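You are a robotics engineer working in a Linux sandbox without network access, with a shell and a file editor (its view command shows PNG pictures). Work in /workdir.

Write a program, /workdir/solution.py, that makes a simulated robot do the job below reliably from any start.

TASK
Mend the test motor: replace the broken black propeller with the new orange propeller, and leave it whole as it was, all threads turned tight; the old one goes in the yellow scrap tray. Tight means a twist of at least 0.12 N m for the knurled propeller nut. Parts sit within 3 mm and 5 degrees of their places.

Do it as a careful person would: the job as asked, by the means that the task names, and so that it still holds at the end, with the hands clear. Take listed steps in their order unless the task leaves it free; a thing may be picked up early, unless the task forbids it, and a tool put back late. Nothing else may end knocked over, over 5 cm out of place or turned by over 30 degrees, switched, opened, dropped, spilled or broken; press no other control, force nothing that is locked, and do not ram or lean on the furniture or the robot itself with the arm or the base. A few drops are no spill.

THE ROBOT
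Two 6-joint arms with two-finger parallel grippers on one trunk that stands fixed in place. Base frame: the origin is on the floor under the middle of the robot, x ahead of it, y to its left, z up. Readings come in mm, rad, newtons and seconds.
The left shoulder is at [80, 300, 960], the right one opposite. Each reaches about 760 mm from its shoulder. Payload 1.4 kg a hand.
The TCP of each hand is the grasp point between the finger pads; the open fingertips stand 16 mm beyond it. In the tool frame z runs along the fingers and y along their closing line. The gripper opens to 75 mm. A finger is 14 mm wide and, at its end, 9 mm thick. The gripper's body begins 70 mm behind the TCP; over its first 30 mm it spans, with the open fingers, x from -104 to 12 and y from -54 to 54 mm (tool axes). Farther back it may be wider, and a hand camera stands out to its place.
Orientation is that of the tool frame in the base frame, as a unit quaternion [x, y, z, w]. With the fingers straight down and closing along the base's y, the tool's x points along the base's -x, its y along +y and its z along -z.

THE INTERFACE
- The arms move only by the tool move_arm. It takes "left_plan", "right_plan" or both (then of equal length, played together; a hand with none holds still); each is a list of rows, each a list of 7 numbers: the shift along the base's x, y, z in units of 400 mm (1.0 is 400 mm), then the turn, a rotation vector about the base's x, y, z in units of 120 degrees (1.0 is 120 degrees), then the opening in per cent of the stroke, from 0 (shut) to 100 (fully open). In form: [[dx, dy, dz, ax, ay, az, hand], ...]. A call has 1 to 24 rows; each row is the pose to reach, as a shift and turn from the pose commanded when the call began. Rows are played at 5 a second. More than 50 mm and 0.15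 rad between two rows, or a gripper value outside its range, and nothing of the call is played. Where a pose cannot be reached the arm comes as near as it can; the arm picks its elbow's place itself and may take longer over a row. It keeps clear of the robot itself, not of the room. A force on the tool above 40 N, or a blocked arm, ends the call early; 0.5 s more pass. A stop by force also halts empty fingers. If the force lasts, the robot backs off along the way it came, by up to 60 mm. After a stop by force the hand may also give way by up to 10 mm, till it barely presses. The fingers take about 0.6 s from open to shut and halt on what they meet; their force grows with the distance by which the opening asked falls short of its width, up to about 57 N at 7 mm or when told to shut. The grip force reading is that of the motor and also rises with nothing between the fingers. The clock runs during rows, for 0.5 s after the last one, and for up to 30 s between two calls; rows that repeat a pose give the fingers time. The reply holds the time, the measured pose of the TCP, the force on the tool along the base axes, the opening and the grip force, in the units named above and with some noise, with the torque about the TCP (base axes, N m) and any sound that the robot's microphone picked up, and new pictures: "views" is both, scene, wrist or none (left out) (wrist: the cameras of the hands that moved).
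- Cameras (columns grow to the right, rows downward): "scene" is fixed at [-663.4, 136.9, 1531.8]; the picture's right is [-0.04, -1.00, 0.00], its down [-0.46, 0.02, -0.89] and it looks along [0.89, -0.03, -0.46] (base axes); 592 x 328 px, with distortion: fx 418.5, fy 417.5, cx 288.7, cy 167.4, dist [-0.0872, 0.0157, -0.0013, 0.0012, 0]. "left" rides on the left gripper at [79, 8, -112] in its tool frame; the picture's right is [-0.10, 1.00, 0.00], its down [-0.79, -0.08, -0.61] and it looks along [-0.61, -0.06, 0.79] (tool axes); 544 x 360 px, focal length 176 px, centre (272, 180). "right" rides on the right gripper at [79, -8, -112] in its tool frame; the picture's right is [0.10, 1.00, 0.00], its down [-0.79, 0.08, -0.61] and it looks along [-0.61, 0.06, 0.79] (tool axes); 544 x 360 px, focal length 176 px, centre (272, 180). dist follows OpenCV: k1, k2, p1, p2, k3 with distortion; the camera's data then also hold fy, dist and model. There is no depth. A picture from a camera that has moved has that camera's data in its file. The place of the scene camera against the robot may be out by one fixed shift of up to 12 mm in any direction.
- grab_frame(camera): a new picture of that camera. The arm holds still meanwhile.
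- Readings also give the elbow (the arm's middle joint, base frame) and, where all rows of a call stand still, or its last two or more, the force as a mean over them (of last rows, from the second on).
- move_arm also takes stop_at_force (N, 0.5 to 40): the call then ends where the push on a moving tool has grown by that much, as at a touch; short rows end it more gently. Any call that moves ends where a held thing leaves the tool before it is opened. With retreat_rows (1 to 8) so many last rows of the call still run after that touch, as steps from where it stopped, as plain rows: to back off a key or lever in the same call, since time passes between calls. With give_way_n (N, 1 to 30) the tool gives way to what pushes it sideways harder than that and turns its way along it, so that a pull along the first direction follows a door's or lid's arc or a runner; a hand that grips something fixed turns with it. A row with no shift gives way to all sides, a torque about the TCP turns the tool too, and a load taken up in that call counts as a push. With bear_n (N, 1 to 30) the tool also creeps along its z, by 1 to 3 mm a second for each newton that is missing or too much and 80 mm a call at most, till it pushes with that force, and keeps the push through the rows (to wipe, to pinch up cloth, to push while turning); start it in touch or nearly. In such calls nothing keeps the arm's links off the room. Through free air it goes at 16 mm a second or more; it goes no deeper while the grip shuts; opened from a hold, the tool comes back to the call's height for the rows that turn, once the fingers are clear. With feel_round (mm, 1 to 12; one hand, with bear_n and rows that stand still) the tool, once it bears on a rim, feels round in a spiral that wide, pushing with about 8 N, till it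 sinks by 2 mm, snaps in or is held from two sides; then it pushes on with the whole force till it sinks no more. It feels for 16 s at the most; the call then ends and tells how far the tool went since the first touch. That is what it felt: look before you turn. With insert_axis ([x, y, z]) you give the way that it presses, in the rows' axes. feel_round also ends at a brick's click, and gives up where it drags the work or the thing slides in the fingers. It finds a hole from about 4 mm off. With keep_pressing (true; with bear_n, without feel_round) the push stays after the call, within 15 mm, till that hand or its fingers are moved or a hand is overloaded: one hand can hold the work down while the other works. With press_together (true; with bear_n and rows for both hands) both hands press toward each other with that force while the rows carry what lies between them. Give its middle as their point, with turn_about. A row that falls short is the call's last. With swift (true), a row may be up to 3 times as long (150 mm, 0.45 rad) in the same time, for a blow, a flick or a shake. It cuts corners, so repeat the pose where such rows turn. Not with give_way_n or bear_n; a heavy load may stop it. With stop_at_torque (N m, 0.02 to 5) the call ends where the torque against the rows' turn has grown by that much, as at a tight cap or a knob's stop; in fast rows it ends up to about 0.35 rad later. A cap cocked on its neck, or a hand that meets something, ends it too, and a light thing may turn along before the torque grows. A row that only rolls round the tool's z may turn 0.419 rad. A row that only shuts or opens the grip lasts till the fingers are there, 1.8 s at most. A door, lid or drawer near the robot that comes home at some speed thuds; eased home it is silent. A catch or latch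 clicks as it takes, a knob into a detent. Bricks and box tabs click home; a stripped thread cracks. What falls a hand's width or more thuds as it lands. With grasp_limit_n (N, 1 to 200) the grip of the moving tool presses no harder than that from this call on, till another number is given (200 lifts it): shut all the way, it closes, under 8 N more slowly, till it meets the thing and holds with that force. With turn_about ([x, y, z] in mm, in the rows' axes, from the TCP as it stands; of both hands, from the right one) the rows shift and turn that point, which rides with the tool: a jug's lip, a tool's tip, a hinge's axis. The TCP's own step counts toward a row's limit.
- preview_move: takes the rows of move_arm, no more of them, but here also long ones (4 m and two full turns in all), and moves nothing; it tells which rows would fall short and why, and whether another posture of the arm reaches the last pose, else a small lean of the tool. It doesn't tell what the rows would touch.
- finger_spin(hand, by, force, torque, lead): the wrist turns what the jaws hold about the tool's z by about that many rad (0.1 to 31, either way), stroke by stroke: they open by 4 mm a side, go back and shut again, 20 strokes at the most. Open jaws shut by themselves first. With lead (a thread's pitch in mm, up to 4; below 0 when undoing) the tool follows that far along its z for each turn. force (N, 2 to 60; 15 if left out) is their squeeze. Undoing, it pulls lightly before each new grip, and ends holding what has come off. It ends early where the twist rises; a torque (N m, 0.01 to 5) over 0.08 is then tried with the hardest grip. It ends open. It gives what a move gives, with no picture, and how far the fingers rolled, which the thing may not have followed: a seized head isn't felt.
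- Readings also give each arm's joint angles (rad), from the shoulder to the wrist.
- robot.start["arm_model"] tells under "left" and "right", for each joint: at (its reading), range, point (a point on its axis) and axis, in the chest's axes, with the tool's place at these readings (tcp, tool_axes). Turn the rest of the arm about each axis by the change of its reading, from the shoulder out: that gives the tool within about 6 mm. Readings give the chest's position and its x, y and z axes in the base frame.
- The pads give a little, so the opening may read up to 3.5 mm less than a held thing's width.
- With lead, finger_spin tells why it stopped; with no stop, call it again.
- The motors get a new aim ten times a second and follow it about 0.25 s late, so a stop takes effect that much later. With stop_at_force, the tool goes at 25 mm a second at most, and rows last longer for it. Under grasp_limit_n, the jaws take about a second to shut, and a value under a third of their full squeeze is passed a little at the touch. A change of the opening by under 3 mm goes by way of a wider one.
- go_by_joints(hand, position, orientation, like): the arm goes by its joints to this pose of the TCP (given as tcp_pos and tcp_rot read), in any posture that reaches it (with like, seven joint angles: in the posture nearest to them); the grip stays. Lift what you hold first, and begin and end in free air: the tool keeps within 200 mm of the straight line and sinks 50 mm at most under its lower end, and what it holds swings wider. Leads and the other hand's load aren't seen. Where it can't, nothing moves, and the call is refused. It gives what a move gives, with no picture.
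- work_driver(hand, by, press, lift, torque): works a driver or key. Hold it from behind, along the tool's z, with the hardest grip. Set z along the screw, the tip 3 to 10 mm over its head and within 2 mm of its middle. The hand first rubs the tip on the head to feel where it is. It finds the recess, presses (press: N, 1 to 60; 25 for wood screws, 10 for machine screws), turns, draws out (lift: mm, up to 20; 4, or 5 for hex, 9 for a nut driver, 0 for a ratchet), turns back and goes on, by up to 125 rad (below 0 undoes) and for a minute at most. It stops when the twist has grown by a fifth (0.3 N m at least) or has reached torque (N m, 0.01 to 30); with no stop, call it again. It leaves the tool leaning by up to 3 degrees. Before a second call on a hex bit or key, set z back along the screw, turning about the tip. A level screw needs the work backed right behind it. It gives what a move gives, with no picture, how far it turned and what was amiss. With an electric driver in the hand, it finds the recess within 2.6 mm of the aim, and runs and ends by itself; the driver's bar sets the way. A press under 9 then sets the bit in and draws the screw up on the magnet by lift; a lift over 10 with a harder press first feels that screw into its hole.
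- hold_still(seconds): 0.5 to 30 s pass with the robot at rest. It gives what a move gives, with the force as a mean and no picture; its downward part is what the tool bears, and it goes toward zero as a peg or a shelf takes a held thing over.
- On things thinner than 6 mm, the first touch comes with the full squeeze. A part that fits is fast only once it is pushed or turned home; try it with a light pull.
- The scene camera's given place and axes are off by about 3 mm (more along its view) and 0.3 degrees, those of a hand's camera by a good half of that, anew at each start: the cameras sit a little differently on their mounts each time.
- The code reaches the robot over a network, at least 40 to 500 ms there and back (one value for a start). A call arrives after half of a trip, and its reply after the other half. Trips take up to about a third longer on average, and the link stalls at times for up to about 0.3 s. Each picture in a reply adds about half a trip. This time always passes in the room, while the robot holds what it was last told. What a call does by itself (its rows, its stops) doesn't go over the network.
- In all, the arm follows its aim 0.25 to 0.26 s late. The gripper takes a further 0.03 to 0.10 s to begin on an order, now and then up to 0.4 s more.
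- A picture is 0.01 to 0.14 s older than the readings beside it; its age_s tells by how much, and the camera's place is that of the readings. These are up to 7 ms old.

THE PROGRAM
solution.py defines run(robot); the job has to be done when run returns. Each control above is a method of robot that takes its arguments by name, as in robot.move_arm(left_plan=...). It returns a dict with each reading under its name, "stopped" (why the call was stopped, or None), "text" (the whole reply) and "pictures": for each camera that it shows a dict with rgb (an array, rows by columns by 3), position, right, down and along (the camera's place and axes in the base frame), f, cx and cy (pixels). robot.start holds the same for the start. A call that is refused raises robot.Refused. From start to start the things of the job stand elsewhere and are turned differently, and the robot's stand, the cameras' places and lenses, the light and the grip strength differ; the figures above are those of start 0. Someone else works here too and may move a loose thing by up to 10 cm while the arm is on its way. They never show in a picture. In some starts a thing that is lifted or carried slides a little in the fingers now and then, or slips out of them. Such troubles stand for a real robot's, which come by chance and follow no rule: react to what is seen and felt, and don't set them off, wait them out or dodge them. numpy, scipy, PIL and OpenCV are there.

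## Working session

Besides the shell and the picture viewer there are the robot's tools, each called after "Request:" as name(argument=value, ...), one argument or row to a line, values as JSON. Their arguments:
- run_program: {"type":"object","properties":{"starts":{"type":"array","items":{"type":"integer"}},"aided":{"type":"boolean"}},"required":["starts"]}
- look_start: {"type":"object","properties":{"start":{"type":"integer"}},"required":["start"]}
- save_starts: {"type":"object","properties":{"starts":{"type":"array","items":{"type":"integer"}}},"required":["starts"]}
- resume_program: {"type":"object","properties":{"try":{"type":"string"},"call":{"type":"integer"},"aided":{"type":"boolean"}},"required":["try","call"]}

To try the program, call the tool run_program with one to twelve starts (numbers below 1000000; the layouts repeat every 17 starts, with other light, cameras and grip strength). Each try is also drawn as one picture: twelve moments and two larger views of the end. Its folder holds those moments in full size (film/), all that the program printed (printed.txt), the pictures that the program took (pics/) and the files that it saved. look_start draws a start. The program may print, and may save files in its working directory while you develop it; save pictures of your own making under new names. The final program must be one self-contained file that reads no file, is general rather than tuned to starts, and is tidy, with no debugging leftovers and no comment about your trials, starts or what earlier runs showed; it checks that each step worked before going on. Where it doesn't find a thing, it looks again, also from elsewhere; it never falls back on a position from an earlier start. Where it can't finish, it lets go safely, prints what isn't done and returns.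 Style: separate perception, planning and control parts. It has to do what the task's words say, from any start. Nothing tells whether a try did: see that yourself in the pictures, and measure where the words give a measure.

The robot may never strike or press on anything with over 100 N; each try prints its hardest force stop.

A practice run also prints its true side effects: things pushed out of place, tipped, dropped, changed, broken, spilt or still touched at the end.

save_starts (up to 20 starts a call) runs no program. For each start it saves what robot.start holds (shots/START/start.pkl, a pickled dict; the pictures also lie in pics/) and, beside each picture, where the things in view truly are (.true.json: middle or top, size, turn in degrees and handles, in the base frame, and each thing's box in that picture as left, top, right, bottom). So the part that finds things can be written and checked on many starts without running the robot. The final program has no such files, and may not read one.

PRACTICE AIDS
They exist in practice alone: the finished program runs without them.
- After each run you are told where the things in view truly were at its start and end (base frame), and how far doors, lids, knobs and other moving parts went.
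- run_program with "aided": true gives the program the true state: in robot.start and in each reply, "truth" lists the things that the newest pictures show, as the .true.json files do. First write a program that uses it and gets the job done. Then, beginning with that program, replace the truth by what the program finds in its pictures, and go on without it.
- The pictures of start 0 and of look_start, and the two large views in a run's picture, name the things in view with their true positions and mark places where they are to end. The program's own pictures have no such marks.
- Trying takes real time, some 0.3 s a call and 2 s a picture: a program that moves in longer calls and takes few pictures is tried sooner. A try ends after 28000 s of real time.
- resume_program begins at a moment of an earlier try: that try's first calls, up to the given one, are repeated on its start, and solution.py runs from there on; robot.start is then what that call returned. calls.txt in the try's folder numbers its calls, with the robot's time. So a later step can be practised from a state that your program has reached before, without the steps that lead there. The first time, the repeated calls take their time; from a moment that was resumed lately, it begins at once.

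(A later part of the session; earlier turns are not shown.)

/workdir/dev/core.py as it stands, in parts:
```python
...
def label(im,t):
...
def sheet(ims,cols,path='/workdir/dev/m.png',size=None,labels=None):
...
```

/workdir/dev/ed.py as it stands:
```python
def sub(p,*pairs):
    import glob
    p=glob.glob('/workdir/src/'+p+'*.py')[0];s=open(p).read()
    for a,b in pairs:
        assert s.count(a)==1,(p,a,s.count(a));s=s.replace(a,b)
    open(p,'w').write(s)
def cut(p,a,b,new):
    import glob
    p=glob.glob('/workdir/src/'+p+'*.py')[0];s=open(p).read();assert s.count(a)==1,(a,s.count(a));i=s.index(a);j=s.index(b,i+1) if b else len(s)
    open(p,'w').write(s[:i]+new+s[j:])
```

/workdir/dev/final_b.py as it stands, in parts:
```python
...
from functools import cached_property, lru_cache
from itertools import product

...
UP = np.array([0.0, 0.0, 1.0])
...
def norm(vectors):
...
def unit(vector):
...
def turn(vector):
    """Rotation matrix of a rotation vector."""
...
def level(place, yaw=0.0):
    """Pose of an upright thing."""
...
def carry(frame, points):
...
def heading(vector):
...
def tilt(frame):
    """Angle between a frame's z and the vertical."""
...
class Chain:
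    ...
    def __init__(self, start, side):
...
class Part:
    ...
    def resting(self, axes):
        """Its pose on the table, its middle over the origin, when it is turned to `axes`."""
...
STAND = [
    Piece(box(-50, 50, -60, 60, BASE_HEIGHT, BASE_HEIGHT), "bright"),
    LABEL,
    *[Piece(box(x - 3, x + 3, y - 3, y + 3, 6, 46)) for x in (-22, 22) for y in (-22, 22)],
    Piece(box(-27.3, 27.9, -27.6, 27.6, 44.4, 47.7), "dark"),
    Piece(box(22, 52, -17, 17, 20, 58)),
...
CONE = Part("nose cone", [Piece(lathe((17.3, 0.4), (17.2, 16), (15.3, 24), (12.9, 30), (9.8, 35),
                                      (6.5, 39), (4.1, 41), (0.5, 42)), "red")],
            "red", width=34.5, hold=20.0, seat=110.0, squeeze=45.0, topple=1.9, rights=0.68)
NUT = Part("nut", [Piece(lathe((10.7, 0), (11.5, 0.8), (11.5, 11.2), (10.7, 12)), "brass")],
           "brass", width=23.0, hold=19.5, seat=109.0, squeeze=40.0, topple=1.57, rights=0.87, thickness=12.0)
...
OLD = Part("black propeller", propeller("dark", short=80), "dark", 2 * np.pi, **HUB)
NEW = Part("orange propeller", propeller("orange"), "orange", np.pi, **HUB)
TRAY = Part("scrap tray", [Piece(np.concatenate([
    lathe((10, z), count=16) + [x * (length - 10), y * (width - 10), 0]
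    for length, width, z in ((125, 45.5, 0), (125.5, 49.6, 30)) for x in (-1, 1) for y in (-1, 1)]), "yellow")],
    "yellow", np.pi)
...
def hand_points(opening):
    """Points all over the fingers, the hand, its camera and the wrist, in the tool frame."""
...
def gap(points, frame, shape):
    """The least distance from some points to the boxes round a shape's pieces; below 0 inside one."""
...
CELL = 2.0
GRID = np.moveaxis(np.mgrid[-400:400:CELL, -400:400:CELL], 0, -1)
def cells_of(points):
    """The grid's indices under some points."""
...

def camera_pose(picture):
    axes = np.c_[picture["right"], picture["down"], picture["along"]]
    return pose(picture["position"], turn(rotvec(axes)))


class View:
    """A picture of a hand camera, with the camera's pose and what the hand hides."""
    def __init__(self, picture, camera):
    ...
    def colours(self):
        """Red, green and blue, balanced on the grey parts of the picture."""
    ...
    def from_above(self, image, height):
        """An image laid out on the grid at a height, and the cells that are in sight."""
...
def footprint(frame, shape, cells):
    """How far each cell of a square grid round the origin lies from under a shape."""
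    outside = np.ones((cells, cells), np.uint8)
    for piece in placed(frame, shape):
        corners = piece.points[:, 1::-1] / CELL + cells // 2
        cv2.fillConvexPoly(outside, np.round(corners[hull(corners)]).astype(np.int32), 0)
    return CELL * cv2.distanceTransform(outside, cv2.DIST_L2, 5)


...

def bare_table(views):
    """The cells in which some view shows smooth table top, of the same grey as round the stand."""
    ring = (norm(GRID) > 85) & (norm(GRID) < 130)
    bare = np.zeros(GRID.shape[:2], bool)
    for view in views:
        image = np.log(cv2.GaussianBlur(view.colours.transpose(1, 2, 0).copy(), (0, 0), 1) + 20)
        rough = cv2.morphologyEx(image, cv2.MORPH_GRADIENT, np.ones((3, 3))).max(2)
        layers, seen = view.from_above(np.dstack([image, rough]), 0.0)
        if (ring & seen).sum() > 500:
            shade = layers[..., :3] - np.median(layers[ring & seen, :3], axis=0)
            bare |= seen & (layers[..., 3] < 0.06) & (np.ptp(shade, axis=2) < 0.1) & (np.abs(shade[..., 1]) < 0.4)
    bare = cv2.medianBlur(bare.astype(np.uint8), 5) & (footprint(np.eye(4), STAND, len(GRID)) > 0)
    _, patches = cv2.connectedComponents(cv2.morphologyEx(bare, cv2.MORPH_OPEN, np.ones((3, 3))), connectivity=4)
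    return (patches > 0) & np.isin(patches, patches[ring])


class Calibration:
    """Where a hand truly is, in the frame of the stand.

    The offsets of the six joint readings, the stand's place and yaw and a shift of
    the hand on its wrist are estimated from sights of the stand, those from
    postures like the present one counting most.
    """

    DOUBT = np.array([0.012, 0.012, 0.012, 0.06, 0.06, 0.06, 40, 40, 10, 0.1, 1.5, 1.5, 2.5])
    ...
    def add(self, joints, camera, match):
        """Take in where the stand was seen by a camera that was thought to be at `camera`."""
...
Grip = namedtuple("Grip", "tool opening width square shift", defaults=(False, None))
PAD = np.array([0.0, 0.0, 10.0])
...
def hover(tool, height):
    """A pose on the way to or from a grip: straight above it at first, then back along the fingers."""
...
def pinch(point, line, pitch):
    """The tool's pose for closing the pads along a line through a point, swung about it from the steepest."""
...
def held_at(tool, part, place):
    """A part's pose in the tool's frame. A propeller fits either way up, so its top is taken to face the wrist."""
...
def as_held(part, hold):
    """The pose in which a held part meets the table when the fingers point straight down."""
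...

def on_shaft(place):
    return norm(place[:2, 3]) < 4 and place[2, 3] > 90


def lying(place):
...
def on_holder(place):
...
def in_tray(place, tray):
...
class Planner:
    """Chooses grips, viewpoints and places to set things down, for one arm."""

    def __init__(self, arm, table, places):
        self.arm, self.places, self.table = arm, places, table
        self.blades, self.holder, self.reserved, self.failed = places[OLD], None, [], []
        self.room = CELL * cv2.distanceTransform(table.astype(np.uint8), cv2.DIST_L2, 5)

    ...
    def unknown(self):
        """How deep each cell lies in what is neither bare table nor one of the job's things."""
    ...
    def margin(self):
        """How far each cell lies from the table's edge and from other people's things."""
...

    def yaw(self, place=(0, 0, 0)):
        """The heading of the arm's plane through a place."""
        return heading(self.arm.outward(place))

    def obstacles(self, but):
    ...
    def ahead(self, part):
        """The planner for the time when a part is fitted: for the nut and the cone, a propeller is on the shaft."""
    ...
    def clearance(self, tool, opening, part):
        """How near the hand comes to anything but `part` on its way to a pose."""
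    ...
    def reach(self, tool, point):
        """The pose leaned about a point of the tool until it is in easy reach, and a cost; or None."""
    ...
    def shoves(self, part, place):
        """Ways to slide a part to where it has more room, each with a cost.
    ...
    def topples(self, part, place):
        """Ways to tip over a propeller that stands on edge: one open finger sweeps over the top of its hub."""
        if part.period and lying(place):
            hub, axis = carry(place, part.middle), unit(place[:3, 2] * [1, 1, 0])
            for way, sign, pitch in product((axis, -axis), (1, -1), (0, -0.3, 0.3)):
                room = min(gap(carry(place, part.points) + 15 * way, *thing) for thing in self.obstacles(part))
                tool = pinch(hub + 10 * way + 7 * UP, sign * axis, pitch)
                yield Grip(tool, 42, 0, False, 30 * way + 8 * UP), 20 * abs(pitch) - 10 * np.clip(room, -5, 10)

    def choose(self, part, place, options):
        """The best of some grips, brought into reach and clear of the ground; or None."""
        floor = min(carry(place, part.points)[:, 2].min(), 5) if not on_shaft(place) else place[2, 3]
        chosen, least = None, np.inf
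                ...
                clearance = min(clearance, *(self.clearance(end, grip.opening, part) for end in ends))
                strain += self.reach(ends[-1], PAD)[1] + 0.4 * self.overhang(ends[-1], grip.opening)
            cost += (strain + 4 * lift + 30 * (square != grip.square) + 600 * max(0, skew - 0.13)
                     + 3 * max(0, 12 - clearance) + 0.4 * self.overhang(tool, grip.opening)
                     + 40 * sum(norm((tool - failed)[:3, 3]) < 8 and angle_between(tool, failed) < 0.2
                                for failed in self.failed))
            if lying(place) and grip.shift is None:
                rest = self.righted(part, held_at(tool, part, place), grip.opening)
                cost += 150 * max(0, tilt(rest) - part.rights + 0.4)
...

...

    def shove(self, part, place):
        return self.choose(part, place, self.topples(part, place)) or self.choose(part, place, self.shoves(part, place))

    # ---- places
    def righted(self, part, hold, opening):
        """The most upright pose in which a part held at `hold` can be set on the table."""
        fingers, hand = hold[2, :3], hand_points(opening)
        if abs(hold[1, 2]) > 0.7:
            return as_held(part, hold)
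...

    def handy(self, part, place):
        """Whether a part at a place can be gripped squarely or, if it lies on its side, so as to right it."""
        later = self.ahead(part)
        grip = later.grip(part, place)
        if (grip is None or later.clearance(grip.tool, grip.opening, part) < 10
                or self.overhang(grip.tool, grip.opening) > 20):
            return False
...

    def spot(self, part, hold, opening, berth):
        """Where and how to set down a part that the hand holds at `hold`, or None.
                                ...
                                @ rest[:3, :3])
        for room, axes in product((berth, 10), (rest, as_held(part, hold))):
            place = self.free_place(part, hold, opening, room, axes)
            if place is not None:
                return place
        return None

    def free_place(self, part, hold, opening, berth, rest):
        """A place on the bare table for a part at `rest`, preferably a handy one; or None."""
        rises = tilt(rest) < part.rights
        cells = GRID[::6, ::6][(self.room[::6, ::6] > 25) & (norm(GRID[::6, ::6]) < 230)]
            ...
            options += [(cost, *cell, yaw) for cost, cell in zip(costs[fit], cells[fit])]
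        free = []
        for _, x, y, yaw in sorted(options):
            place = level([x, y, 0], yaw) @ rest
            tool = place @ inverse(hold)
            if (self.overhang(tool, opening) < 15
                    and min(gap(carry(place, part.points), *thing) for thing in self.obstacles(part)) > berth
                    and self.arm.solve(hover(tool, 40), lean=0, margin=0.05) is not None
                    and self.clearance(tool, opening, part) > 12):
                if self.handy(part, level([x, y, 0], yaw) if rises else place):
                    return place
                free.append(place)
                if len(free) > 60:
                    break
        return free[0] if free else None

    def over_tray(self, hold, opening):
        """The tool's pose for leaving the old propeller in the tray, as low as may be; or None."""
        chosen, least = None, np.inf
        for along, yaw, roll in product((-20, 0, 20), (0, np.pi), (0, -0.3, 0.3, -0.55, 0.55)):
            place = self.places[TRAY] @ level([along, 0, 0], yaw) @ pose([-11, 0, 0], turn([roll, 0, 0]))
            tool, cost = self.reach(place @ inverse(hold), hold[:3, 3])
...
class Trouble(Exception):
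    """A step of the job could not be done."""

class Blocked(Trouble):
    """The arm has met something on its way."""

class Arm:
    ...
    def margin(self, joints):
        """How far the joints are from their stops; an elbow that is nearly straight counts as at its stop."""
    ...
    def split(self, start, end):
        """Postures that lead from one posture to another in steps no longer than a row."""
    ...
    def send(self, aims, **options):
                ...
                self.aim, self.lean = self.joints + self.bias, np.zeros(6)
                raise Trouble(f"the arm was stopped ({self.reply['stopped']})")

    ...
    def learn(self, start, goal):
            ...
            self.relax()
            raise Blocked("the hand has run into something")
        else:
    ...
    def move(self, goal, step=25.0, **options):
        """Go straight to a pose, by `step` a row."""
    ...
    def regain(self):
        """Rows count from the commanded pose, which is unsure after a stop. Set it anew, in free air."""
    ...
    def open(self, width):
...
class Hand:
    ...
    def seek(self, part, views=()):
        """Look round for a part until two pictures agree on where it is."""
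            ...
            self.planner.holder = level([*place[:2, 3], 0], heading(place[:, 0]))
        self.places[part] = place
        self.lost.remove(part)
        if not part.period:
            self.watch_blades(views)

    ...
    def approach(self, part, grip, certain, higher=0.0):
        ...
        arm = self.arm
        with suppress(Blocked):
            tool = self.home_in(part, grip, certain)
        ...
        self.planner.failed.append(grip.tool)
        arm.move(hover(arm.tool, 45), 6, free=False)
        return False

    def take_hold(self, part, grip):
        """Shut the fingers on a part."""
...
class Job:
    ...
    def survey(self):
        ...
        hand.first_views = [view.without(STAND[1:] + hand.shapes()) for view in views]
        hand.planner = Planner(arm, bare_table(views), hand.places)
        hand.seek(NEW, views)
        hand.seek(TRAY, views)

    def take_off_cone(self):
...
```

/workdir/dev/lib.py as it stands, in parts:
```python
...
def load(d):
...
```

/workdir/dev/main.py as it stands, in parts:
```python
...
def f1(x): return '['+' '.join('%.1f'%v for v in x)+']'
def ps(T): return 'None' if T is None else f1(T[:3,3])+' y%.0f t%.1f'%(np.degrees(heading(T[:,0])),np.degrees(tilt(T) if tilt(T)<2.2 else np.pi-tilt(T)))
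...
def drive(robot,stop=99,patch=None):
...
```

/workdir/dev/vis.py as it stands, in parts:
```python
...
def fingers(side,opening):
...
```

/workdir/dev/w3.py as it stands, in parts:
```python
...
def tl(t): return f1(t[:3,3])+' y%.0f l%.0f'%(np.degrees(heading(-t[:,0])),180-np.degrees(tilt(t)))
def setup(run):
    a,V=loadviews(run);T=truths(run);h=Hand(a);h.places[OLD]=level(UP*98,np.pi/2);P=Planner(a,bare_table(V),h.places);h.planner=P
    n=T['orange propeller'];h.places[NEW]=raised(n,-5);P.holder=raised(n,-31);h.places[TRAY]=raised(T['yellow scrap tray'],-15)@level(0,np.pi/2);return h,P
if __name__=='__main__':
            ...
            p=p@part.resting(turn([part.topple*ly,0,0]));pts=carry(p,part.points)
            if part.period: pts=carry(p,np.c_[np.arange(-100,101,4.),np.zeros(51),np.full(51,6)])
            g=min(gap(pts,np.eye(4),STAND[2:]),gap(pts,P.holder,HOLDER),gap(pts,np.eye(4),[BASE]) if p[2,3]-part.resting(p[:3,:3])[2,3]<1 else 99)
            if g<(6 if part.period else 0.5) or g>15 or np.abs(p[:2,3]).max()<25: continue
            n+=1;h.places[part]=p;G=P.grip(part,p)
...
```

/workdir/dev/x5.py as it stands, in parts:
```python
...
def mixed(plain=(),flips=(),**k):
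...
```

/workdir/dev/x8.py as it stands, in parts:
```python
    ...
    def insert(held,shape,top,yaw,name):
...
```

View /workdir/dev/m.png

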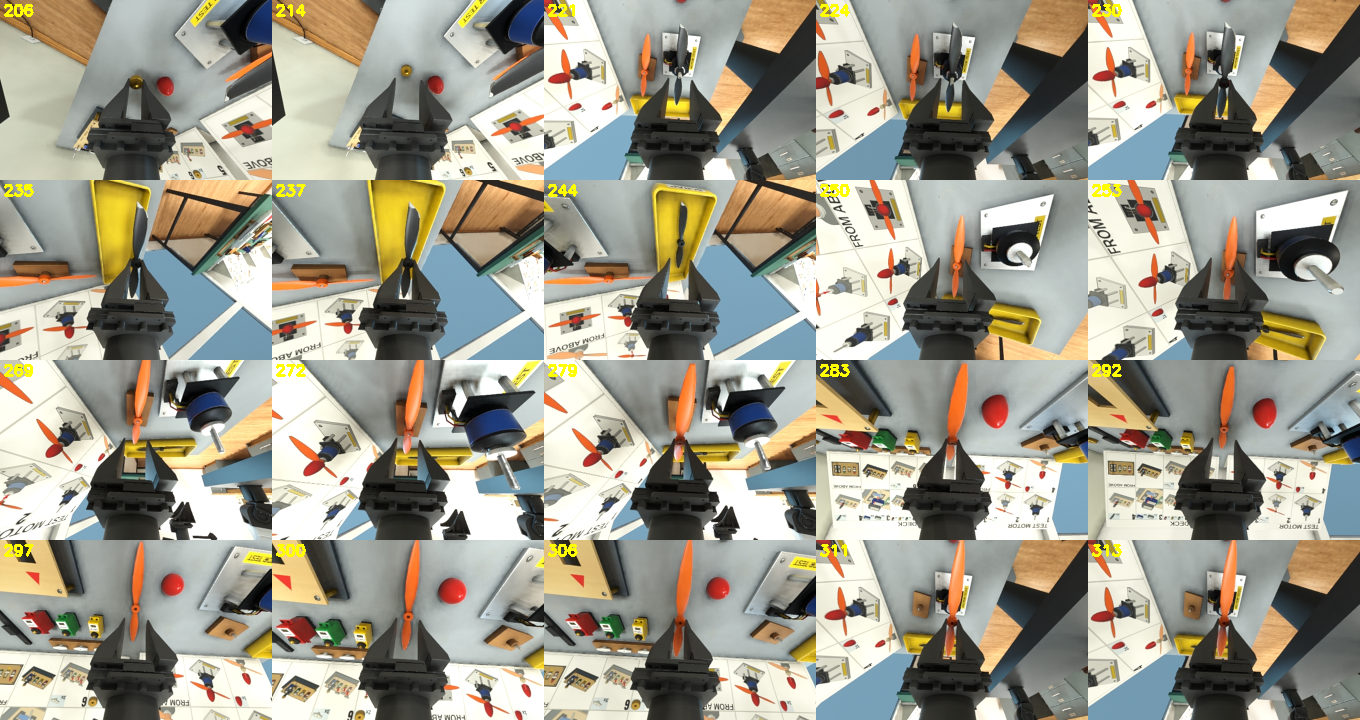

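```bash
cd /workdir/dev; cat > w9.py <<'EOF'
"""table maps from later searches"""
from core import *
import time
def views_of(path):
    D=pickle.load(open(path,'rb'));V=[]
    for d in D[1]:
        v=View(dict(rgb=d['rgb'],f=d['f'],cx=d['c'][0]+.5,cy=d['c'][1]+.5),d['camera']);v.hidden=d['hidden'];v.shows_stand=d['stand'];V.append(v)
    return D[0],V
def mosaic(V):
    L=[v.from_above(v.rgb,0) for v in V];im=sum(l*s[...,None] for l,s in L)/np.maximum(sum(s for l,s in L),1)[...,None]
    return np.ascontiguousarray(im[...,::-1].astype(np.uint8))
def draw(im,b,c):
    cs,_=cv2.findContours(b.astype(np.uint8),cv2.RETR_LIST,cv2.CHAIN_APPROX_NONE);cv2.drawContours(im,cs,-1,c,1)
if __name__=='__main__':
  ims=[]
  for run in sorted(glob.glob('../runs/04[345]_*')):
    F=sorted(glob.glob(run+'/search_*.pkl'),key=lambda f:int(f.split('_')[-1][:-4]))
    if len(F)<2: continue
    V0=views_of(F[0])[1]
    for f in F[1:]:
        n,V=views_of(f);c=np.array([v.camera[:3,3] for v in V])
        if c[:,1].min()<-200 and len(V)>1:
            im=mosaic(V);draw(im,bare_table(V0),(0,0,255));draw(im,bare_table(V),(0,255,0))
            ims.append(label(np.ascontiguousarray(im[::-1,::-1][50:330,80:]),run[-11:]+f[-8:-4]+str(sum(v.shows_stand for v in V))+'/'+str(len(V))));break
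  print(len(ims));sheet(ims[:12],4)
EOF
python w9.py; grep -n "def sheet" -A4 core.py | cut -c1-200
```

```text
12
15:def sheet(ims,cols,path='/workdir/dev/m.png',size=None,labels=None):
16-    if size: ims=[cv2.resize(np.ascontiguousarray(i),None,fx=size/max(i.shape[:2]),fy=size/max(i.shape[:2]),interpolation=cv2.INTER_AREA) for i in ims]
17-    if labels: ims=[label(np.ascontiguousarray(i),str(t)) for i,t in zip(ims,labels)]
18-    H=max(i.shape[0] for i in ims);W=max(i.shape[1] for i in ims)
19-    ims=[cv2.copyMakeBorder(np.ascontiguousarray(i),0,H-i.shape[0],0,W-i.shape[1],0) for i in ims]
```

View /workdir/dev/m.png

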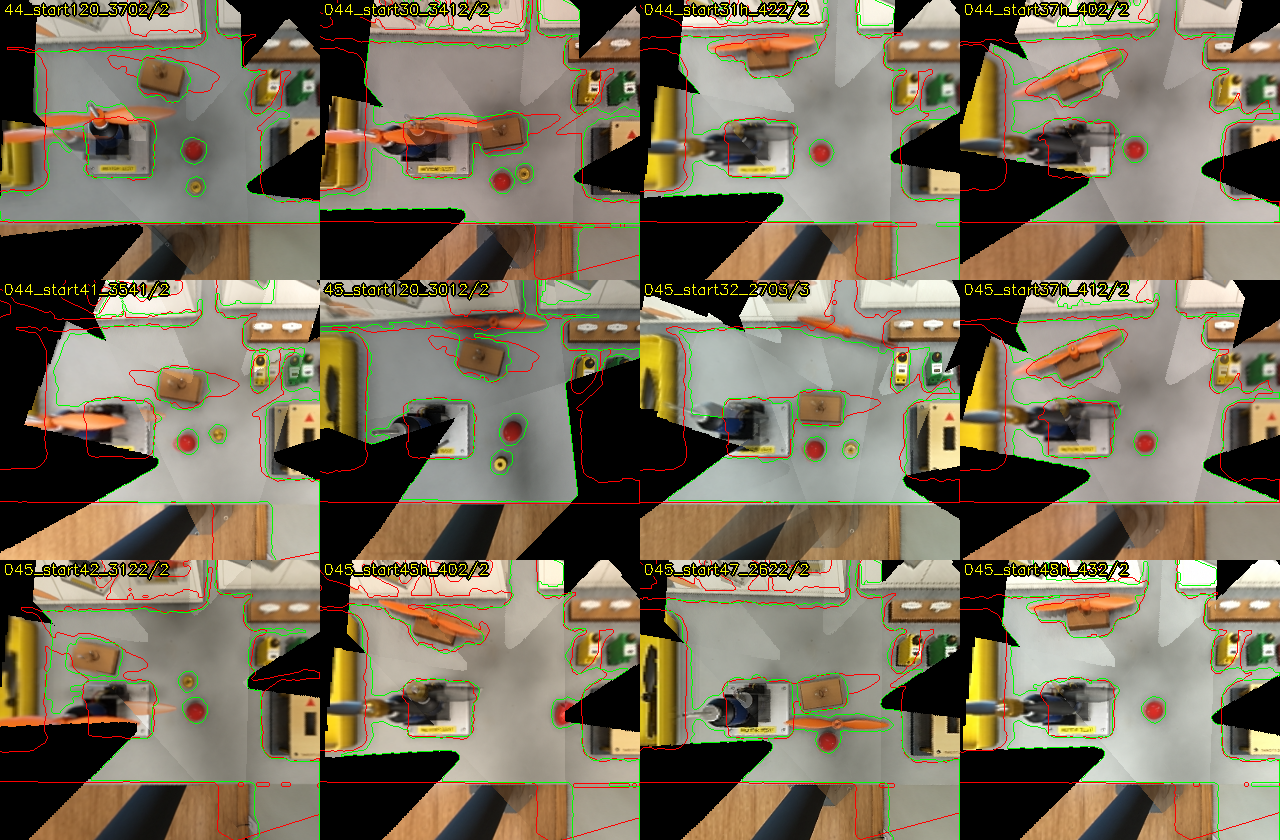

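```bash
cd /workdir/dev; cat > w10.py <<'EOF'
from w9 import *
def bare2(views):
    ring = (norm(GRID) > 85) & (norm(GRID) < 130)
    off_stand = footprint(np.eye(4), STAND, len(GRID)) > 0
    table = np.zeros(GRID.shape[:2], bool)
    for view in views:
        image = np.log(cv2.GaussianBlur(view.colours.transpose(1, 2, 0).copy(), (0, 0), 1) + 20)
        rough = cv2.morphologyEx(image, cv2.MORPH_GRADIENT, np.ones((3, 3))).max(2)
        layers, seen = view.from_above(np.dstack([image, rough]), 0.0)
        if (ring & seen).sum() > 500:
            shade = layers[..., :3] - np.median(layers[ring & seen, :3], axis=0)
            bare = seen & (layers[..., 3] < 0.06) & (np.ptp(shade, axis=2) < 0.1) & (np.abs(shade[..., 1]) < 0.4)
            bare = cv2.morphologyEx((bare & off_stand).astype(np.uint8), cv2.MORPH_OPEN, np.ones((3, 3)))
            patches = cv2.connectedComponents(bare, connectivity=4)[1]
            table |= (patches > 0) & np.isin(patches, patches[ring])
    return cv2.medianBlur(table.astype(np.uint8), 5) > 0
if __name__=='__main__':
  ims=[];seen=set()
  for run in sorted(glob.glob('../runs/04[345]_*'))[::-1]:
    F=sorted(glob.glob(run+'/search_*.pkl'),key=lambda f:int(f.split('_')[-1][:-4]));s=run.split('start')[1]
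    if not F or s in seen: continue
    seen.add(s);V=views_of(F[0])[1];a,b=bare_table(V),bare2(V)
    im=mosaic(V);im[a&~b]=im[a&~b]*[.5,.5,1];im[b&~a]=im[b&~a]*[1,.3,.3];draw(im,b,(0,255,0))
    ims.append(label(cv2.resize(np.ascontiguousarray(im[::-1,::-1][30:320,40:]),None,fx=.75,fy=.75,interpolation=cv2.INTER_AREA),s))
  print(len(ims));sheet(ims[:25],5)
EOF
python w10.py
```

```text
19
```

View /workdir/dev/m.png

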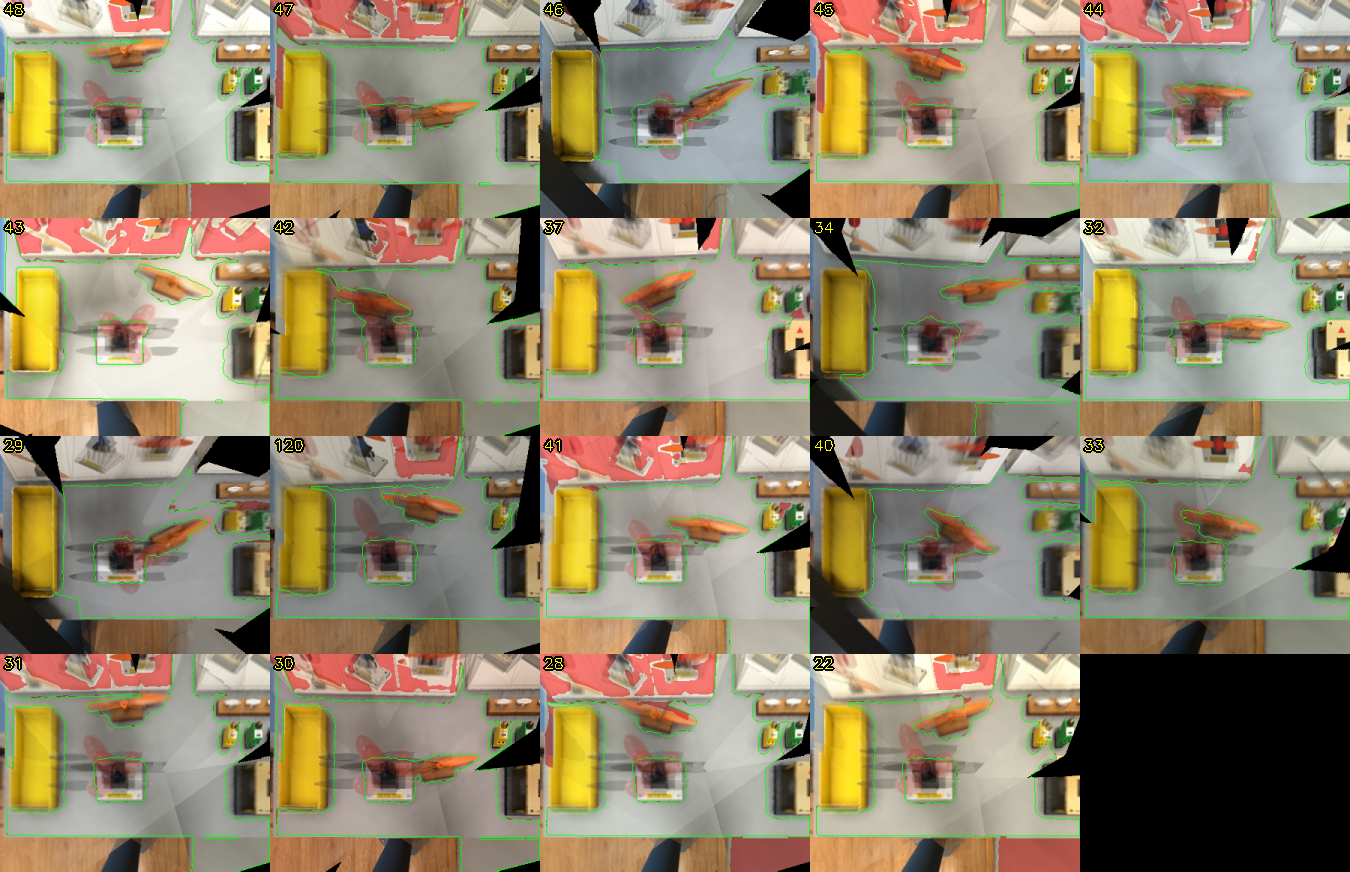

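```bash
cd /workdir; cat > /tmp/e5.py <<'EOF'
import sys; sys.path.insert(0,'/workdir/dev')
from ed import *
cut('c','def bare_table(views):','class Calibration:','''def bare_table(views):
    """The cells in which some view shows smooth table top, of one piece with that round the stand."""
    ring = (norm(GRID) > 85) & (norm(GRID) < 130)
    off_stand = footprint(np.eye(4), STAND, len(GRID)) > 0
    table = np.zeros(GRID.shape[:2], bool)
    for view in views:
        image = np.log(cv2.GaussianBlur(view.colours.transpose(1, 2, 0).copy(), (0, 0), 1) + 20)
        rough = cv2.morphologyEx(image, cv2.MORPH_GRADIENT, np.ones((3, 3))).max(2)
        layers, seen = view.from_above(np.dstack([image, rough]), 0.0)
        if (ring & seen).sum() > 500:
            shade = layers[..., :3] - np.median(layers[ring & seen, :3], axis=0)
            bare = seen & (layers[..., 3] < 0.06) & (np.ptp(shade, axis=2) < 0.1) & (np.abs(shade[..., 1]) < 0.4)
            bare = cv2.morphologyEx((bare & off_stand).astype(np.uint8), cv2.MORPH_OPEN, np.ones((3, 3)))
            _, regions = cv2.connectedComponents(bare, connectivity=4)
            table |= (regions > 0) & np.isin(regions, regions[ring])
    return cv2.medianBlur(table.astype(np.uint8), 5) > 0


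''')
sub('c',('''def camera_pose(picture):''','''def depth_in(cells):
    """How far each cell of a grid lies inside a set of cells."""
    return CELL * cv2.distanceTransform(cells.astype(np.uint8), cv2.DIST_L2, 5)


def camera_pose(picture):'''),
('return CELL * cv2.distanceTransform(outside, cv2.DIST_L2, 5)','return depth_in(outside)'))
cut('d','    def __init__(self, arm, table, places):','    def yaw(self','''    def __init__(self, arm, places):
        self.arm, self.places = arm, places
        self.blades, self.holder, self.reserved, self.failed = places[OLD], None, [], []
        self.table = self.known = np.zeros(GRID.shape[:2], bool)
        self.room = self.unknown = self.margin = np.zeros(GRID.shape[:2])

    def chart(self, table, things, shadow):
        """Add bare table to the map, and some of the job's things with the `shadow` that they cast on it.

        For each cell, `room` is how deep it lies in the bare table, `unknown` how deep in what is
        neither that nor the job's, and `margin` how far from the table's edge and other people's things.
        """
        self.table = self.table | table
        self.known = np.any([self.known, table, *(footprint(*thing, len(GRID)) < shadow for thing in things)], axis=0)
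        self.room, self.unknown = depth_in(self.table), depth_in(~self.known)
        self.margin = depth_in(self.unknown < 8)

    def overhang(self, tool, opening):
        """How far the hand reaches over what is not known; its high parts are allowed some way."""
        hand = carry(tool, hand_points(opening))
        return (self.unknown[cells_of(hand)] - 0.35 * np.maximum(hand[:, 2] - 110, 0)).max(initial=0)

    def risk(self, tool, opening):
        """A cost for how likely the hand is to touch other people's things."""
        hand, overhang = carry(tool, hand_points(opening)), self.overhang(tool, opening)
        among = self.unknown[cells_of(hand[hand[:, 2] < 50])].max(initial=0)
        return 0.4 * overhang + 0.6 * max(0, overhang - 25) + 4 * among

''')
sub('d',('self.reach(ends[-1], PAD)[1] + 0.4 * self.overhang(ends[-1], grip.opening)','self.reach(ends[-1], PAD)[1] + 0.5 * self.risk(ends[-1], grip.opening)'),
('+ 0.4 * self.overhang(tool, grip.opening)\n                     + 40 * sum(','+ self.risk(tool, grip.opening)\n                     + 70 * sum('),
('''        if part.period:
            spans = [] if lying(place) or on_holder(place) else [(frame[:3, 1], part.width)]
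''','''        if part.period and lying(place):
            spans = [] if self.topple(part, place) else [(frame[:3, 2], part.thickness)]
        elif part.period:
            spans = [] if on_holder(place) else [(frame[:3, 1], part.width)]
'''),
('''        if part.period and lying(place):
            hub, axis = carry(place, part.middle), unit(place[:3, 2] * [1, 1, 0])
            for way, sign, pitch in product((axis, -axis), (1, -1), (0, -0.3, 0.3)):
                room = min(gap(carry(place, part.points) + 15 * way, *thing) for thing in self.obstacles(part))
                tool = pinch(hub + 10 * way + 7 * UP, sign * axis, pitch)
                yield Grip(tool, 42, 0, False, 30 * way + 8 * UP), 20 * abs(pitch) - 10 * np.clip(room, -5, 10)
''','''        hub, axis, points = carry(place, part.middle), unit(place[:3, 2] * [1, 1, 0]), carry(place, part.points)
        for way, sign, pitch in product((axis, -axis), (1, -1), (0, -0.3, 0.3)):
            room = min(gap(points + 20 * way, *thing) for thing in self.obstacles(part))
            if room > 0 and self.margin[cells_of(hub + 30 * way)] > 55:
                tool = pinch(hub + 10 * way + 7 * UP, sign * axis, pitch)
                yield Grip(tool, 42, 0, False, 30 * way + 8 * UP), 20 * abs(pitch) - 10 * min(room, 10)
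'''),
('''    def shove(self, part, place):
        return self.choose(part, place, self.topples(part, place)) or self.choose(part, place, self.shoves(part, place))
''','''    def topple(self, part, place):
        return self.choose(part, place, self.topples(part, place)) if part.period and lying(place) else None

    def shove(self, part, place):
        return self.topple(part, place) or self.choose(part, place, self.shoves(part, place))
'''),
('''        later = self.ahead(part)
        grip = later.grip(part, place)
''','''        if part.period and lying(place):
            return self.topple(part, place) is not None
        later = self.ahead(part)
        grip = later.grip(part, place)
'''),
('''        """Whether a part at a place can be gripped squarely or, if it lies on its side, so as to right it."""''',
 '''        """Whether a part at a place can be gripped squarely or, if it lies on its side, be righted."""'''),
('''        for along, yaw, roll in product((-20, 0, 20), (0, np.pi), (0, -0.3, 0.3, -0.55, 0.55)):
''','''        rolls = (-OLD.topple, OLD.topple) if by_faces(hold) else (0, -0.3, 0.3, -0.55, 0.55)
        for along, yaw, roll in product((-20, 0, 20), (0, np.pi), rolls):
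'''),
('if abs(hold[1, 2]) > 0.7:','if by_faces(hold):'),
('''def on_shaft(place):''','''def by_faces(hold):
    """Whether the fingers are on a part's top and underside."""
    return abs(hold[1, 2]) > 0.7


def on_shaft(place):'''),
('''            if lying(place) and grip.shift is None:
''','''            if lying(place) and grip.shift is None and not part.period:
'''))
sub('e',('''class Blocked(Trouble):
    """The arm has met something on its way."""''','''class Stopped(Trouble):
    """The arm has not got to the end of its way."""'''),
('raise Blocked("the hand has run into something")','raise Stopped("the hand has run into something")'),
('raise Trouble(f"the arm was stopped','raise Stopped(f"the arm was stopped'))
sub('f',('with suppress(Blocked):','with suppress(Stopped):'),
('''        arm.move(hover(arm.tool, 45), 6, free=False)
        return False
''','''        arm.move(hover(arm.tool, 45), 6, free=False)
        arm.regain()
        return False
'''),
('''        hand.planner = Planner(arm, bare_table(views), hand.places)
        hand.seek(NEW, views)
        hand.seek(TRAY, views)
''','''        hand.planner = Planner(arm, hand.places)
        hand.seek(NEW, views)
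        hand.seek(TRAY, views)
        things = [(np.eye(4), STAND)] + [(hand.places[part], part.shape) for part in (OLD, NEW, TRAY)]
        hand.planner.chart(bare_table(views), things, 35)
'''),
('''        self.places[part] = place
        self.lost.remove(part)
''','''        self.places[part] = place
        self.planner.chart(bare_table([view for view in views if view.shows_stand]), [(place, part.shape)], 6)
        self.lost.remove(part)
'''))
EOF
python /tmp/e5.py; cd dev; sed -i 's/P=Planner(a,bare_table(V),h.places);h.planner=P/P=Planner(a,h.places);h.planner=P/; s/@level(0,np.pi\/2);return h,P/@level(0,np.pi\/2);P.chart(bare_table(V),[(np.eye(4),STAND)]+[(h.places[p],p.shape) for p in (OLD,NEW,TRAY)],35);return h,P/' w3.py; cat > w7.py <<'EOF'
"""normal-flow plans"""
from w3 import *
for run in sys.argv[1:]:
    h,P=setup('../runs/024_start'+run);o=run;t=time.time()
    for part in (CONE,NUT,NEW):
        if part is NEW: h.places[OLD]=h.places[TRAY]
        g=P.grip(part,h.places[part]);hold=held_at(g.tool,part,h.places[part]);s=P.spot(part,hold,g.opening,25)
        if part is NEW: o+=' | NEW %s ov%.0f r%.0f'%(tl(g.tool),P.overhang(g.tool,g.opening),P.risk(g.tool,g.opening))
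        if s is None: o+=' NO SPOT';continue
        s=level([*s[:2,3],0],heading(s[:,0]))
        h.places[part]=s;g2=P.ahead(part).grip(part,s);o+=' | %s%d %s cl%.0f r%.0f'%(f1(s[:2,3]),np.degrees(heading(s[:,0])),g2.square,P.clearance(g2.tool,g2.opening,part),P.risk(g2.tool,g2.opening))
    print(o,'%.0fs'%(time.time()-t),flush=True)
EOF
(python w7.py 17 18 20 22 23 24 > /tmp/a1.txt 2>&1 &  python w7.py 26 28 29 30 31 32 > /tmp/a2.txt 2>&1; wait); cat /tmp/a1.txt /tmp/a2.txt | sed 's/  */ /g; s/\.0\b//g'
```

```text
17 | [116 56]29 True cl15 r0 | [68 104]135 True cl13 r0 | NEW [136.1 -76 40.5] y-78 l23 ov19 r8 | [-100 -124]-90 True cl63 r6 17s
18 | [-4 -136]29 True cl15 r0 | [-64 -160]-149 True cl13 r0 | NEW [123.3 -132.8 40.8] y76 l18 ov0 r0 | [-16.4 -206.3]-164 True cl13 r0 23s
20 | [8 -136]-105 True cl15 r0 | [-64 -124]180 True cl19 r0 | NEW [149.1 -41.7 40.8] y112 l18 ov0 r0 | [116 -172]-120 True cl42 r0 23s
22 | [-4 -136]-135 True cl15 r0 | [-64 -172]-135 True cl21 r0 | NEW [162.2 -104 40.8] y106 l18 ov0 r0 | [92 -196]180 False cl60 r5 22s
23 | [80 104]45 True cl14 r0 | [-40 -112]14 True cl15 r0 | NEW [37.1 -125.1 40.8] y-123 l18 ov0 r0 | [152 -64]-105 True cl14 r13 7s
24 | [-28 -148]-75 True cl26 r0 | [-88 104]-14 True cl16 r2 | NEW [72.4 -167.9 40.8] y81 l18 ov0 r0 | [152 -16]-90 True cl29 r4 16s
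26 | [44 104]90 True cl13 r0 | [-100 -16]0 True cl15 r6 | NEW [132.9 -169.9 40.4] y63 l25 ov2 r1 | [-40 -124]165 True cl40 r0 28s
28 | [-4 -136]29 True cl15 r0 | [-64 -160]29 True cl13 r0 | NEW [141.3 -43.4 40.5] y78 l23 ov0 r0 | [20 -220]-149 True cl26 r1 22s
29 | [92 92]29 True cl19 r0 | [104 8]45 True cl15 r6 | NEW [41.2 -79.9 40.8] y-64 l18 ov0 r0 | [-100 -100]-90 True cl44 r7 9s
30 | [-64 -136]59 True cl36 r0 | [-40 -196]59 True cl13 r3 | NEW [33.4 -170.9 40.8] y99 l18 ov0 r0 | [128 -148]-105 True cl40 r1 28s
31 | [-4 -136]29 True cl15 r0 | [-64 -172]-135 True cl19 r0 | NEW [186.6 -85 40.8] y-85 l18 ov6 r2 | [-4 -208]14 True cl17 r0 18s
32 | [-40 -112]-149 True cl11 r0 | [-40 104]59 True cl11 r4 | NEW [33.3 -171.8 40.8] y87 l18 ov0 r0 | [140 -88]-90 True cl28 r0 16s
```

```bash
cd /workdir/dev; cat > w11.py <<'EOF'
from w3 import *
h,P=setup('../runs/024_start'+sys.argv[1]);print(f1(P.arm.shoulder))
for part in (CONE,NUT,NEW):
    if part is NEW:
        h.places[OLD]=h.places[TRAY];H=Planner.handy
        def handy(s,p,pl):
            r=H(s,p,pl);g=s.grip(p,pl);print(r,ps(pl),g and (tl(g.tool),g.square,round(s.clearance(g.tool,g.opening,p)),round(s.overhang(g.tool,g.opening)),round(s.risk(g.tool,g.opening))));return r
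        Planner.handy=handy
    g=P.grip(part,h.places[part]);hold=held_at(g.tool,part,h.places[part]);s=P.spot(part,hold,g.opening,25);print(ps(s))
    h.places[part]=level([*s[:2,3],0],heading(s[:,0]))
EOF
python w11.py 22 | sed 's/  */ /g; s/\.0\b//g' | head -40
```

```text
[-400.7 -190.4 182]
[-4 -136 -0.4] y-135 t0
[-64 -172 0] y-135 t0
False [92 -196 0] y180 t0 ('[91.2 -196 19.8] y0 l5', np.False_, 60, 12, 5)
False [92 -208 0] y180 t0 ('[91.2 -208 19.8] y0 l5', np.False_, 61, 24, 10)
False [104 -196 0] y180 t0 ('[102.9 -196 19.7] y0 l6', np.False_, 68, 12, 5)
False [116 -184 0] y180 t0 ('[114.4 -184 19.7] y-0 l9', np.False_, 60, 0, 0)
False [116 -196 0] y180 t0 ('[114.4 -196 19.7] y0 l9', np.False_, 65, 12, 5)
[92 -196 0] y180 t0
```

```bash
cd /workdir; cat > /tmp/e6.py <<'EOF'
import sys; sys.path.insert(0,'/workdir/dev')
from ed import *
sub('d',('''        for room, axes in product((berth, 10), (rest, as_held(part, hold))):
            place = self.free_place(part, hold, opening, room, axes)
            if place is not None:
                return place
        return None

    def free_place(self, part, hold, opening, berth, rest):
        """A place on the bare table for a part at `rest`, preferably a handy one; or None."""
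''','''        for axes in (rest, as_held(part, hold)):
            free = []
            for room, overhang in ((berth, 15), (10, 25)):
                for place in islice(self.free_places(part, hold, opening, axes, room, overhang), 60):
                    if self.handy(part, settled(part, place), overhang + 5):
                        return place
                    free.append(place)
            if free:
                return free[0]
        return None

    def free_places(self, part, hold, opening, rest, berth, overhang):
        """The places on the bare table where the hand can leave a part at `rest`, the best first."""
'''),
('''        free = []
        for _, x, y, yaw in sorted(options):''','''        for _, x, y, yaw in sorted(options):'''),
('(self.overhang(tool, opening) < 15\n','(self.overhang(tool, opening) < overhang\n'),
('''                if self.handy(part, level([x, y, 0], yaw) if rises else place):
                    return place
                free.append(place)
                if len(free) > 60:
                    break
        return free[0] if free else None
''','''                yield place
'''),
('def handy(self, part, place):','def handy(self, part, place, overhang):'),
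('self.overhang(grip.tool, grip.opening) > 20','self.overhang(grip.tool, grip.opening) > overhang'),
('''def by_faces(hold):''','''def settled(part, place):
    """Where a part comes to rest when it is let go of on the table."""
    return level([*carry(place, part.middle)[:2], 0], heading(place[:, 0])) if tilt(place) < part.rights else place


def by_faces(hold):'''))
sub('a',('from itertools import product','from itertools import islice, product'))
EOF
python /tmp/e6.py; cd dev; (python w7.py 17 18 20 22 23 24 > /tmp/a1.txt 2>&1 &  python w7.py 26 28 29 30 31 32 > /tmp/a2.txt 2>&1; wait); cat /tmp/a1.txt /tmp/a2.txt | sed 's/  */ /g; s/\.0\b//g'
```

```text
17 | [116 56]29 True cl15 r0 | [68 104]135 True cl13 r0 | NEW [136.1 -76 40.5] y-78 l23 ov19 r8 | [-100 -124]-90 True cl63 r6 11s
18 | [-4 -136]29 True cl15 r0 | [-64 -160]-149 True cl13 r0 | NEW [123.3 -132.8 40.8] y76 l18 ov0 r0 | [80 -208]165 True cl63 r6 20s
20 | [8 -136]-105 True cl15 r0 | [-64 -124]180 True cl19 r0 | NEW [149.1 -41.7 40.8] y112 l18 ov0 r0 | [116 -172]-120 True cl42 r0 18s
22 | [-4 -136]-135 True cl15 r0 | [-64 -172]-135 True cl21 r0 | NEW [162.2 -104 40.8] y106 l18 ov0 r0 | [80 -208]165 True cl69 r7 25s
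23 | [80 104]45 True cl14 r0 | [-40 -112]14 True cl15 r0 | NEW [37.1 -125.1 40.8] y-123 l18 ov0 r0 | [152 -64]-105 True cl14 r13 6s
24 | [-28 -148]-75 True cl26 r0 | [-88 104]-14 True cl16 r2 | NEW [72.4 -167.9 40.8] y81 l18 ov0 r0 | [152 -16]-90 True cl29 r4 13s
26 | [44 104]90 True cl13 r0 | [-100 -16]0 True cl15 r6 | NEW [132.9 -169.9 40.4] y63 l25 ov2 r1 | [-40 -124]165 True cl40 r0 18s
28 | [-4 -136]29 True cl15 r0 | [-64 -160]29 True cl13 r0 | NEW [141.3 -43.4 40.5] y78 l23 ov0 r0 | [20 -220]-149 True cl26 r1 15s
29 | [92 92]29 True cl19 r0 | [104 8]45 True cl15 r6 | NEW [41.2 -79.9 40.8] y-64 l18 ov0 r0 | [-100 -100]-90 True cl44 r7 7s
30 | [-64 -136]59 True cl36 r0 | [-40 -196]59 True cl13 r3 | NEW [33.4 -170.9 40.8] y99 l18 ov0 r0 | [128 -148]-105 True cl40 r1 20s
31 | [-4 -136]29 True cl15 r0 | [-64 -172]-135 True cl19 r0 | NEW [186.6 -85 40.8] y-85 l18 ov6 r2 | [-4 -208]14 True cl17 r0 14s
32 | [-40 -112]-149 True cl11 r0 | [-40 104]59 True cl11 r4 | NEW [33.3 -171.8 40.8] y87 l18 ov0 r0 | [140 -88]-90 True cl28 r0 15s
```

```bash
cd /workdir/dev; cat > w12.py <<'EOF'
from w3 import *
def show(P,g): return g and '%s op%d ov%.0f r%.0f %s'%(tl(g.tool),g.opening,P.overhang(g.tool,g.opening),P.risk(g.tool,g.opening),'' if g.shift is None else f1(g.shift))
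for run in sys.argv[1:]:
    h,P=setup('../runs/024_start'+run);h.places[OLD]=h.places[TRAY];h.places[CONE]=level([43,105,0]);h.places[NUT]=level([-88,-52,0]);P.holder=level([136,-63,0],np.radians(-103));print(run,f1(P.arm.shoulder))
    for x,y,yaw,roll in ((173,-70,-100,1.47),(176,-70,-100,0),(200,-60,-92,0),(200,-60,-92,1.47),(100,-160,-60,1.47)):
        p=level([x,y,0],np.radians(yaw))@NEW.resting(turn([roll,0,0]));h.places[NEW]=p;t=time.time()
        g=P.grip(NEW,p);print('  ',x,y,yaw,roll,'grip',show(P,g),'| shove',show(P,P.shove(NEW,p)),'%.0fs'%(time.time()-t))
        if g and roll:
            s=P.spot(NEW,held_at(g.tool,NEW,p),g.opening,25);print('      spot',ps(s),show(P,P.topple(NEW,s)),'%.0fs'%(time.time()-t))
    h.places[OLD]=p=level([100,-160,0],1)@OLD.resting(turn([1.47,0,0]));del h.places[NEW];tp=P.topple;P.topple=lambda *a:None;g=P.grip(OLD,p);hold=held_at(g.tool,OLD,p);t=P.over_tray(hold,26);print('tray',tl(t),ps(t@hold),in_tray(t@hold,h.places[TRAY]))
EOF
(python w12.py 26 > /tmp/a1.txt 2>&1 &  python w12.py 20 > /tmp/a2.txt 2>&1; wait); cat /tmp/a1.txt /tmp/a2.txt | sed 's/  */ /g; s/\.0\b//g'
```

```text
26 [-327 266.9 175]
 173 -70 -100 1.47 grip None | shove [158.2 -127.1 19.9] y-50 l35 op57 ov2 r1 [23.9 -65.8 0] 39s
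 176 -70 -100 0 grip None | shove [157.4 -146.5 19.6] y-50 l37 op57 ov2 r1 [12 -32.9 0] 43s
 200 -60 -92 0 grip [198.3 -54.5 22.6] y-99 l35 op36 ov22 r9 | shove [191.7 -137.5 17.9] y-41 l45 op57 ov23 r17 [-2.4 -70 0] 27s
 200 -60 -92 1.47 grip [198.1 -54 21.9] y-102 l39 op30 ov22 r9 | shove [192.9 -118 18.7] y-41 l40 op57 ov33 r18 [-2.4 -70 0] 38s
 spot [-93.2 45.7 64.5] y67 t84.2 [-78.5 40.9 82] y72 l0 op42 ov0 r0 [28.5 -9.4 8] 39s
 100 -160 -60 1.47 grip None | shove [88.7 -161.2 25.8] y-61 l27 op42 ov0 r0 [-26 -15 8] 2s
tray [56.4 204.8 28.9] y-2 l28 [61 210 15.3] y180 t84.2 True
20 [-379.4 -141.8 177.6]
 173 -70 -100 1.47 grip None | shove [161.6 -131.1 19.6] y-100 l5 op36 ov0 r0 [12 -32.9 0] 10s
 176 -70 -100 0 grip None | shove [164.4 -131.1 19.6] y-100 l5 op36 ov4 r2 [12 -32.9 0] 9s
 200 -60 -92 0 grip [197.6 -60.3 22.4] y-92 l14 op36 ov24 r10 | shove [193.8 -143.7 20.8] y38 l22 op57 ov44 r29 [-18.5 -29.7 0] 13s
 200 -60 -92 1.47 grip [197.6 -60.5 21.8] y-91 l14 op30 ov24 r9 | shove [194 -143.7 20.9] y38 l22 op57 ov44 r29 [-18.5 -29.7 0] 22s
 spot [21.5 -130.7 12.2] y-16 t84.2 [17.2 -145.6 29.8] y-16 l0 op42 ov0 r0 [-8.3 -28.8 8] 23s
 100 -160 -60 1.47 grip None | shove [89.9 -162.4 26.4] y-60 l17 op42 ov2 r1 [-26 -15 8] 1s
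tray [17.7 213.3 32.7] y-0 l14 [19 210 21.8] y-0 t78.2 True
```

```bash
cd /workdir; cat > /tmp/e7.py <<'EOF'
import sys; sys.path.insert(0,'/workdir/dev')
from ed import *
sub('d',('''        if by_faces(hold):
            return as_held(part, hold)
''','''        if by_faces(hold):
            on_edge = part.resting(turn([-np.sign(fingers[1]) * part.topple, 0, 0]))
            return on_edge if part.period else as_held(part, hold)
'''))
EOF
python /tmp/e7.py; cd dev; sed -i 's/((173,-70,-100,1.47),(176,-70,-100,0),(200,-60,-92,0),(200,-60,-92,1.47),(100,-160,-60,1.47))/((200,-60,-92,1.47),(185,-135,-100,1.47))/' w12.py; (python w12.py 26 > /tmp/a1.txt 2>&1 &  python w12.py 20 > /tmp/a2.txt 2>&1; wait); cat /tmp/a1.txt /tmp/a2.txt | sed 's/  */ /g; s/\.0\b//g'
```

```text
26 [-327 266.9 175]
 200 -60 -92 1.47 grip [198.1 -54 21.9] y-102 l39 op30 ov22 r9 | shove [192.9 -118 18.7] y-41 l40 op57 ov33 r18 [-2.4 -70 0] 50s
 spot [-25.3 -176.7 9.3] y-150 t84.2 [-33 -163.3 26.9] y-150 l0 op42 ov6 r2 [-15 26 8] 53s
 185 -135 -100 1.47 grip None | shove [172.6 -128 26] y-109 l36 op42 ov2 r9 [-29.5 5.2 8] 2s
tray [56.4 204.8 28.9] y-2 l28 [61 210 15.3] y180 t84.2 True
20 [-379.4 -141.8 177.6]
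 200 -60 -92 1.47 grip [197.6 -60.5 21.8] y-91 l14 op30 ov24 r9 | shove [194 -143.7 20.9] y38 l22 op57 ov44 r29 [-18.5 -29.7 0] 31s
 spot [21.4 -130.7 9.3] y-15 t84.2 [17.4 -145.7 26.9] y-15 l0 op42 ov0 r0 [-7.8 -29 8] 32s
 185 -135 -100 1.47 grip None | shove [174 -133.3 26.8] y-100 l7 op42 ov11 r4 [-29.5 5.2 8] 1s
tray [17.7 213.3 32.7] y-0 l14 [19 210 21.8] y-0 t78.2 True
```

```bash
cd /workdir; cat > solution.py <<'EOF'
import sys; sys.path.insert(0,'/workdir/dev')
from x5 import *
def run(robot): drive(robot,patch=mixed(['047_start123','047_start132','047_start127'],seed=2,odds=(.12,.14,.08,.32,.14,.2)))
EOF
cp solution.py /tmp/stub6.py; python -c "import solution"; head -14 dev/core.py | cut -c1-200
```

```text
"""loads the src parts into one namespace, plus drawing helpers"""
import glob,pickle,sys
for _f in sorted(glob.glob('/workdir/src/[a-z]_*.py')): exec(compile(open(_f).read(),_f,'exec'))
from lib import load
np.set_printoptions(suppress=True,precision=2,linewidth=200)
def draw(view,items,s=4,pad=12,crop=None):
    uv=np.concatenate([view.project(carry(T,view.outline(T,sh)[0])) for T,sh in items]+[np.zeros((0,2))])
    if len(uv) and not crop: x0,y0=np.maximum(uv.min(0).astype(int)-pad,0);x1,y1=uv.max(0).astype(int)+pad
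    else: x0,y0,x1,y1=crop or (0,0,544,360)
    im=cv2.resize(view.rgb[y0:y1,x0:x1,::-1].copy(),None,fx=s,fy=s,interpolation=cv2.INTER_CUBIC)
    for u in uv: cv2.circle(im,tuple((((u-[x0,y0]+.5)*s-.5)*8).astype(int)),7,(0,255,0),-1,shift=3)
    return np.ascontiguousarray(im[::-1,::-1])
def label(im,t):
    cv2.putText(im,t,(3,14),0,0.5,(0,0,0),3);cv2.putText(im,t,(3,14),0,0.5,(0,255,255),1);return im
```

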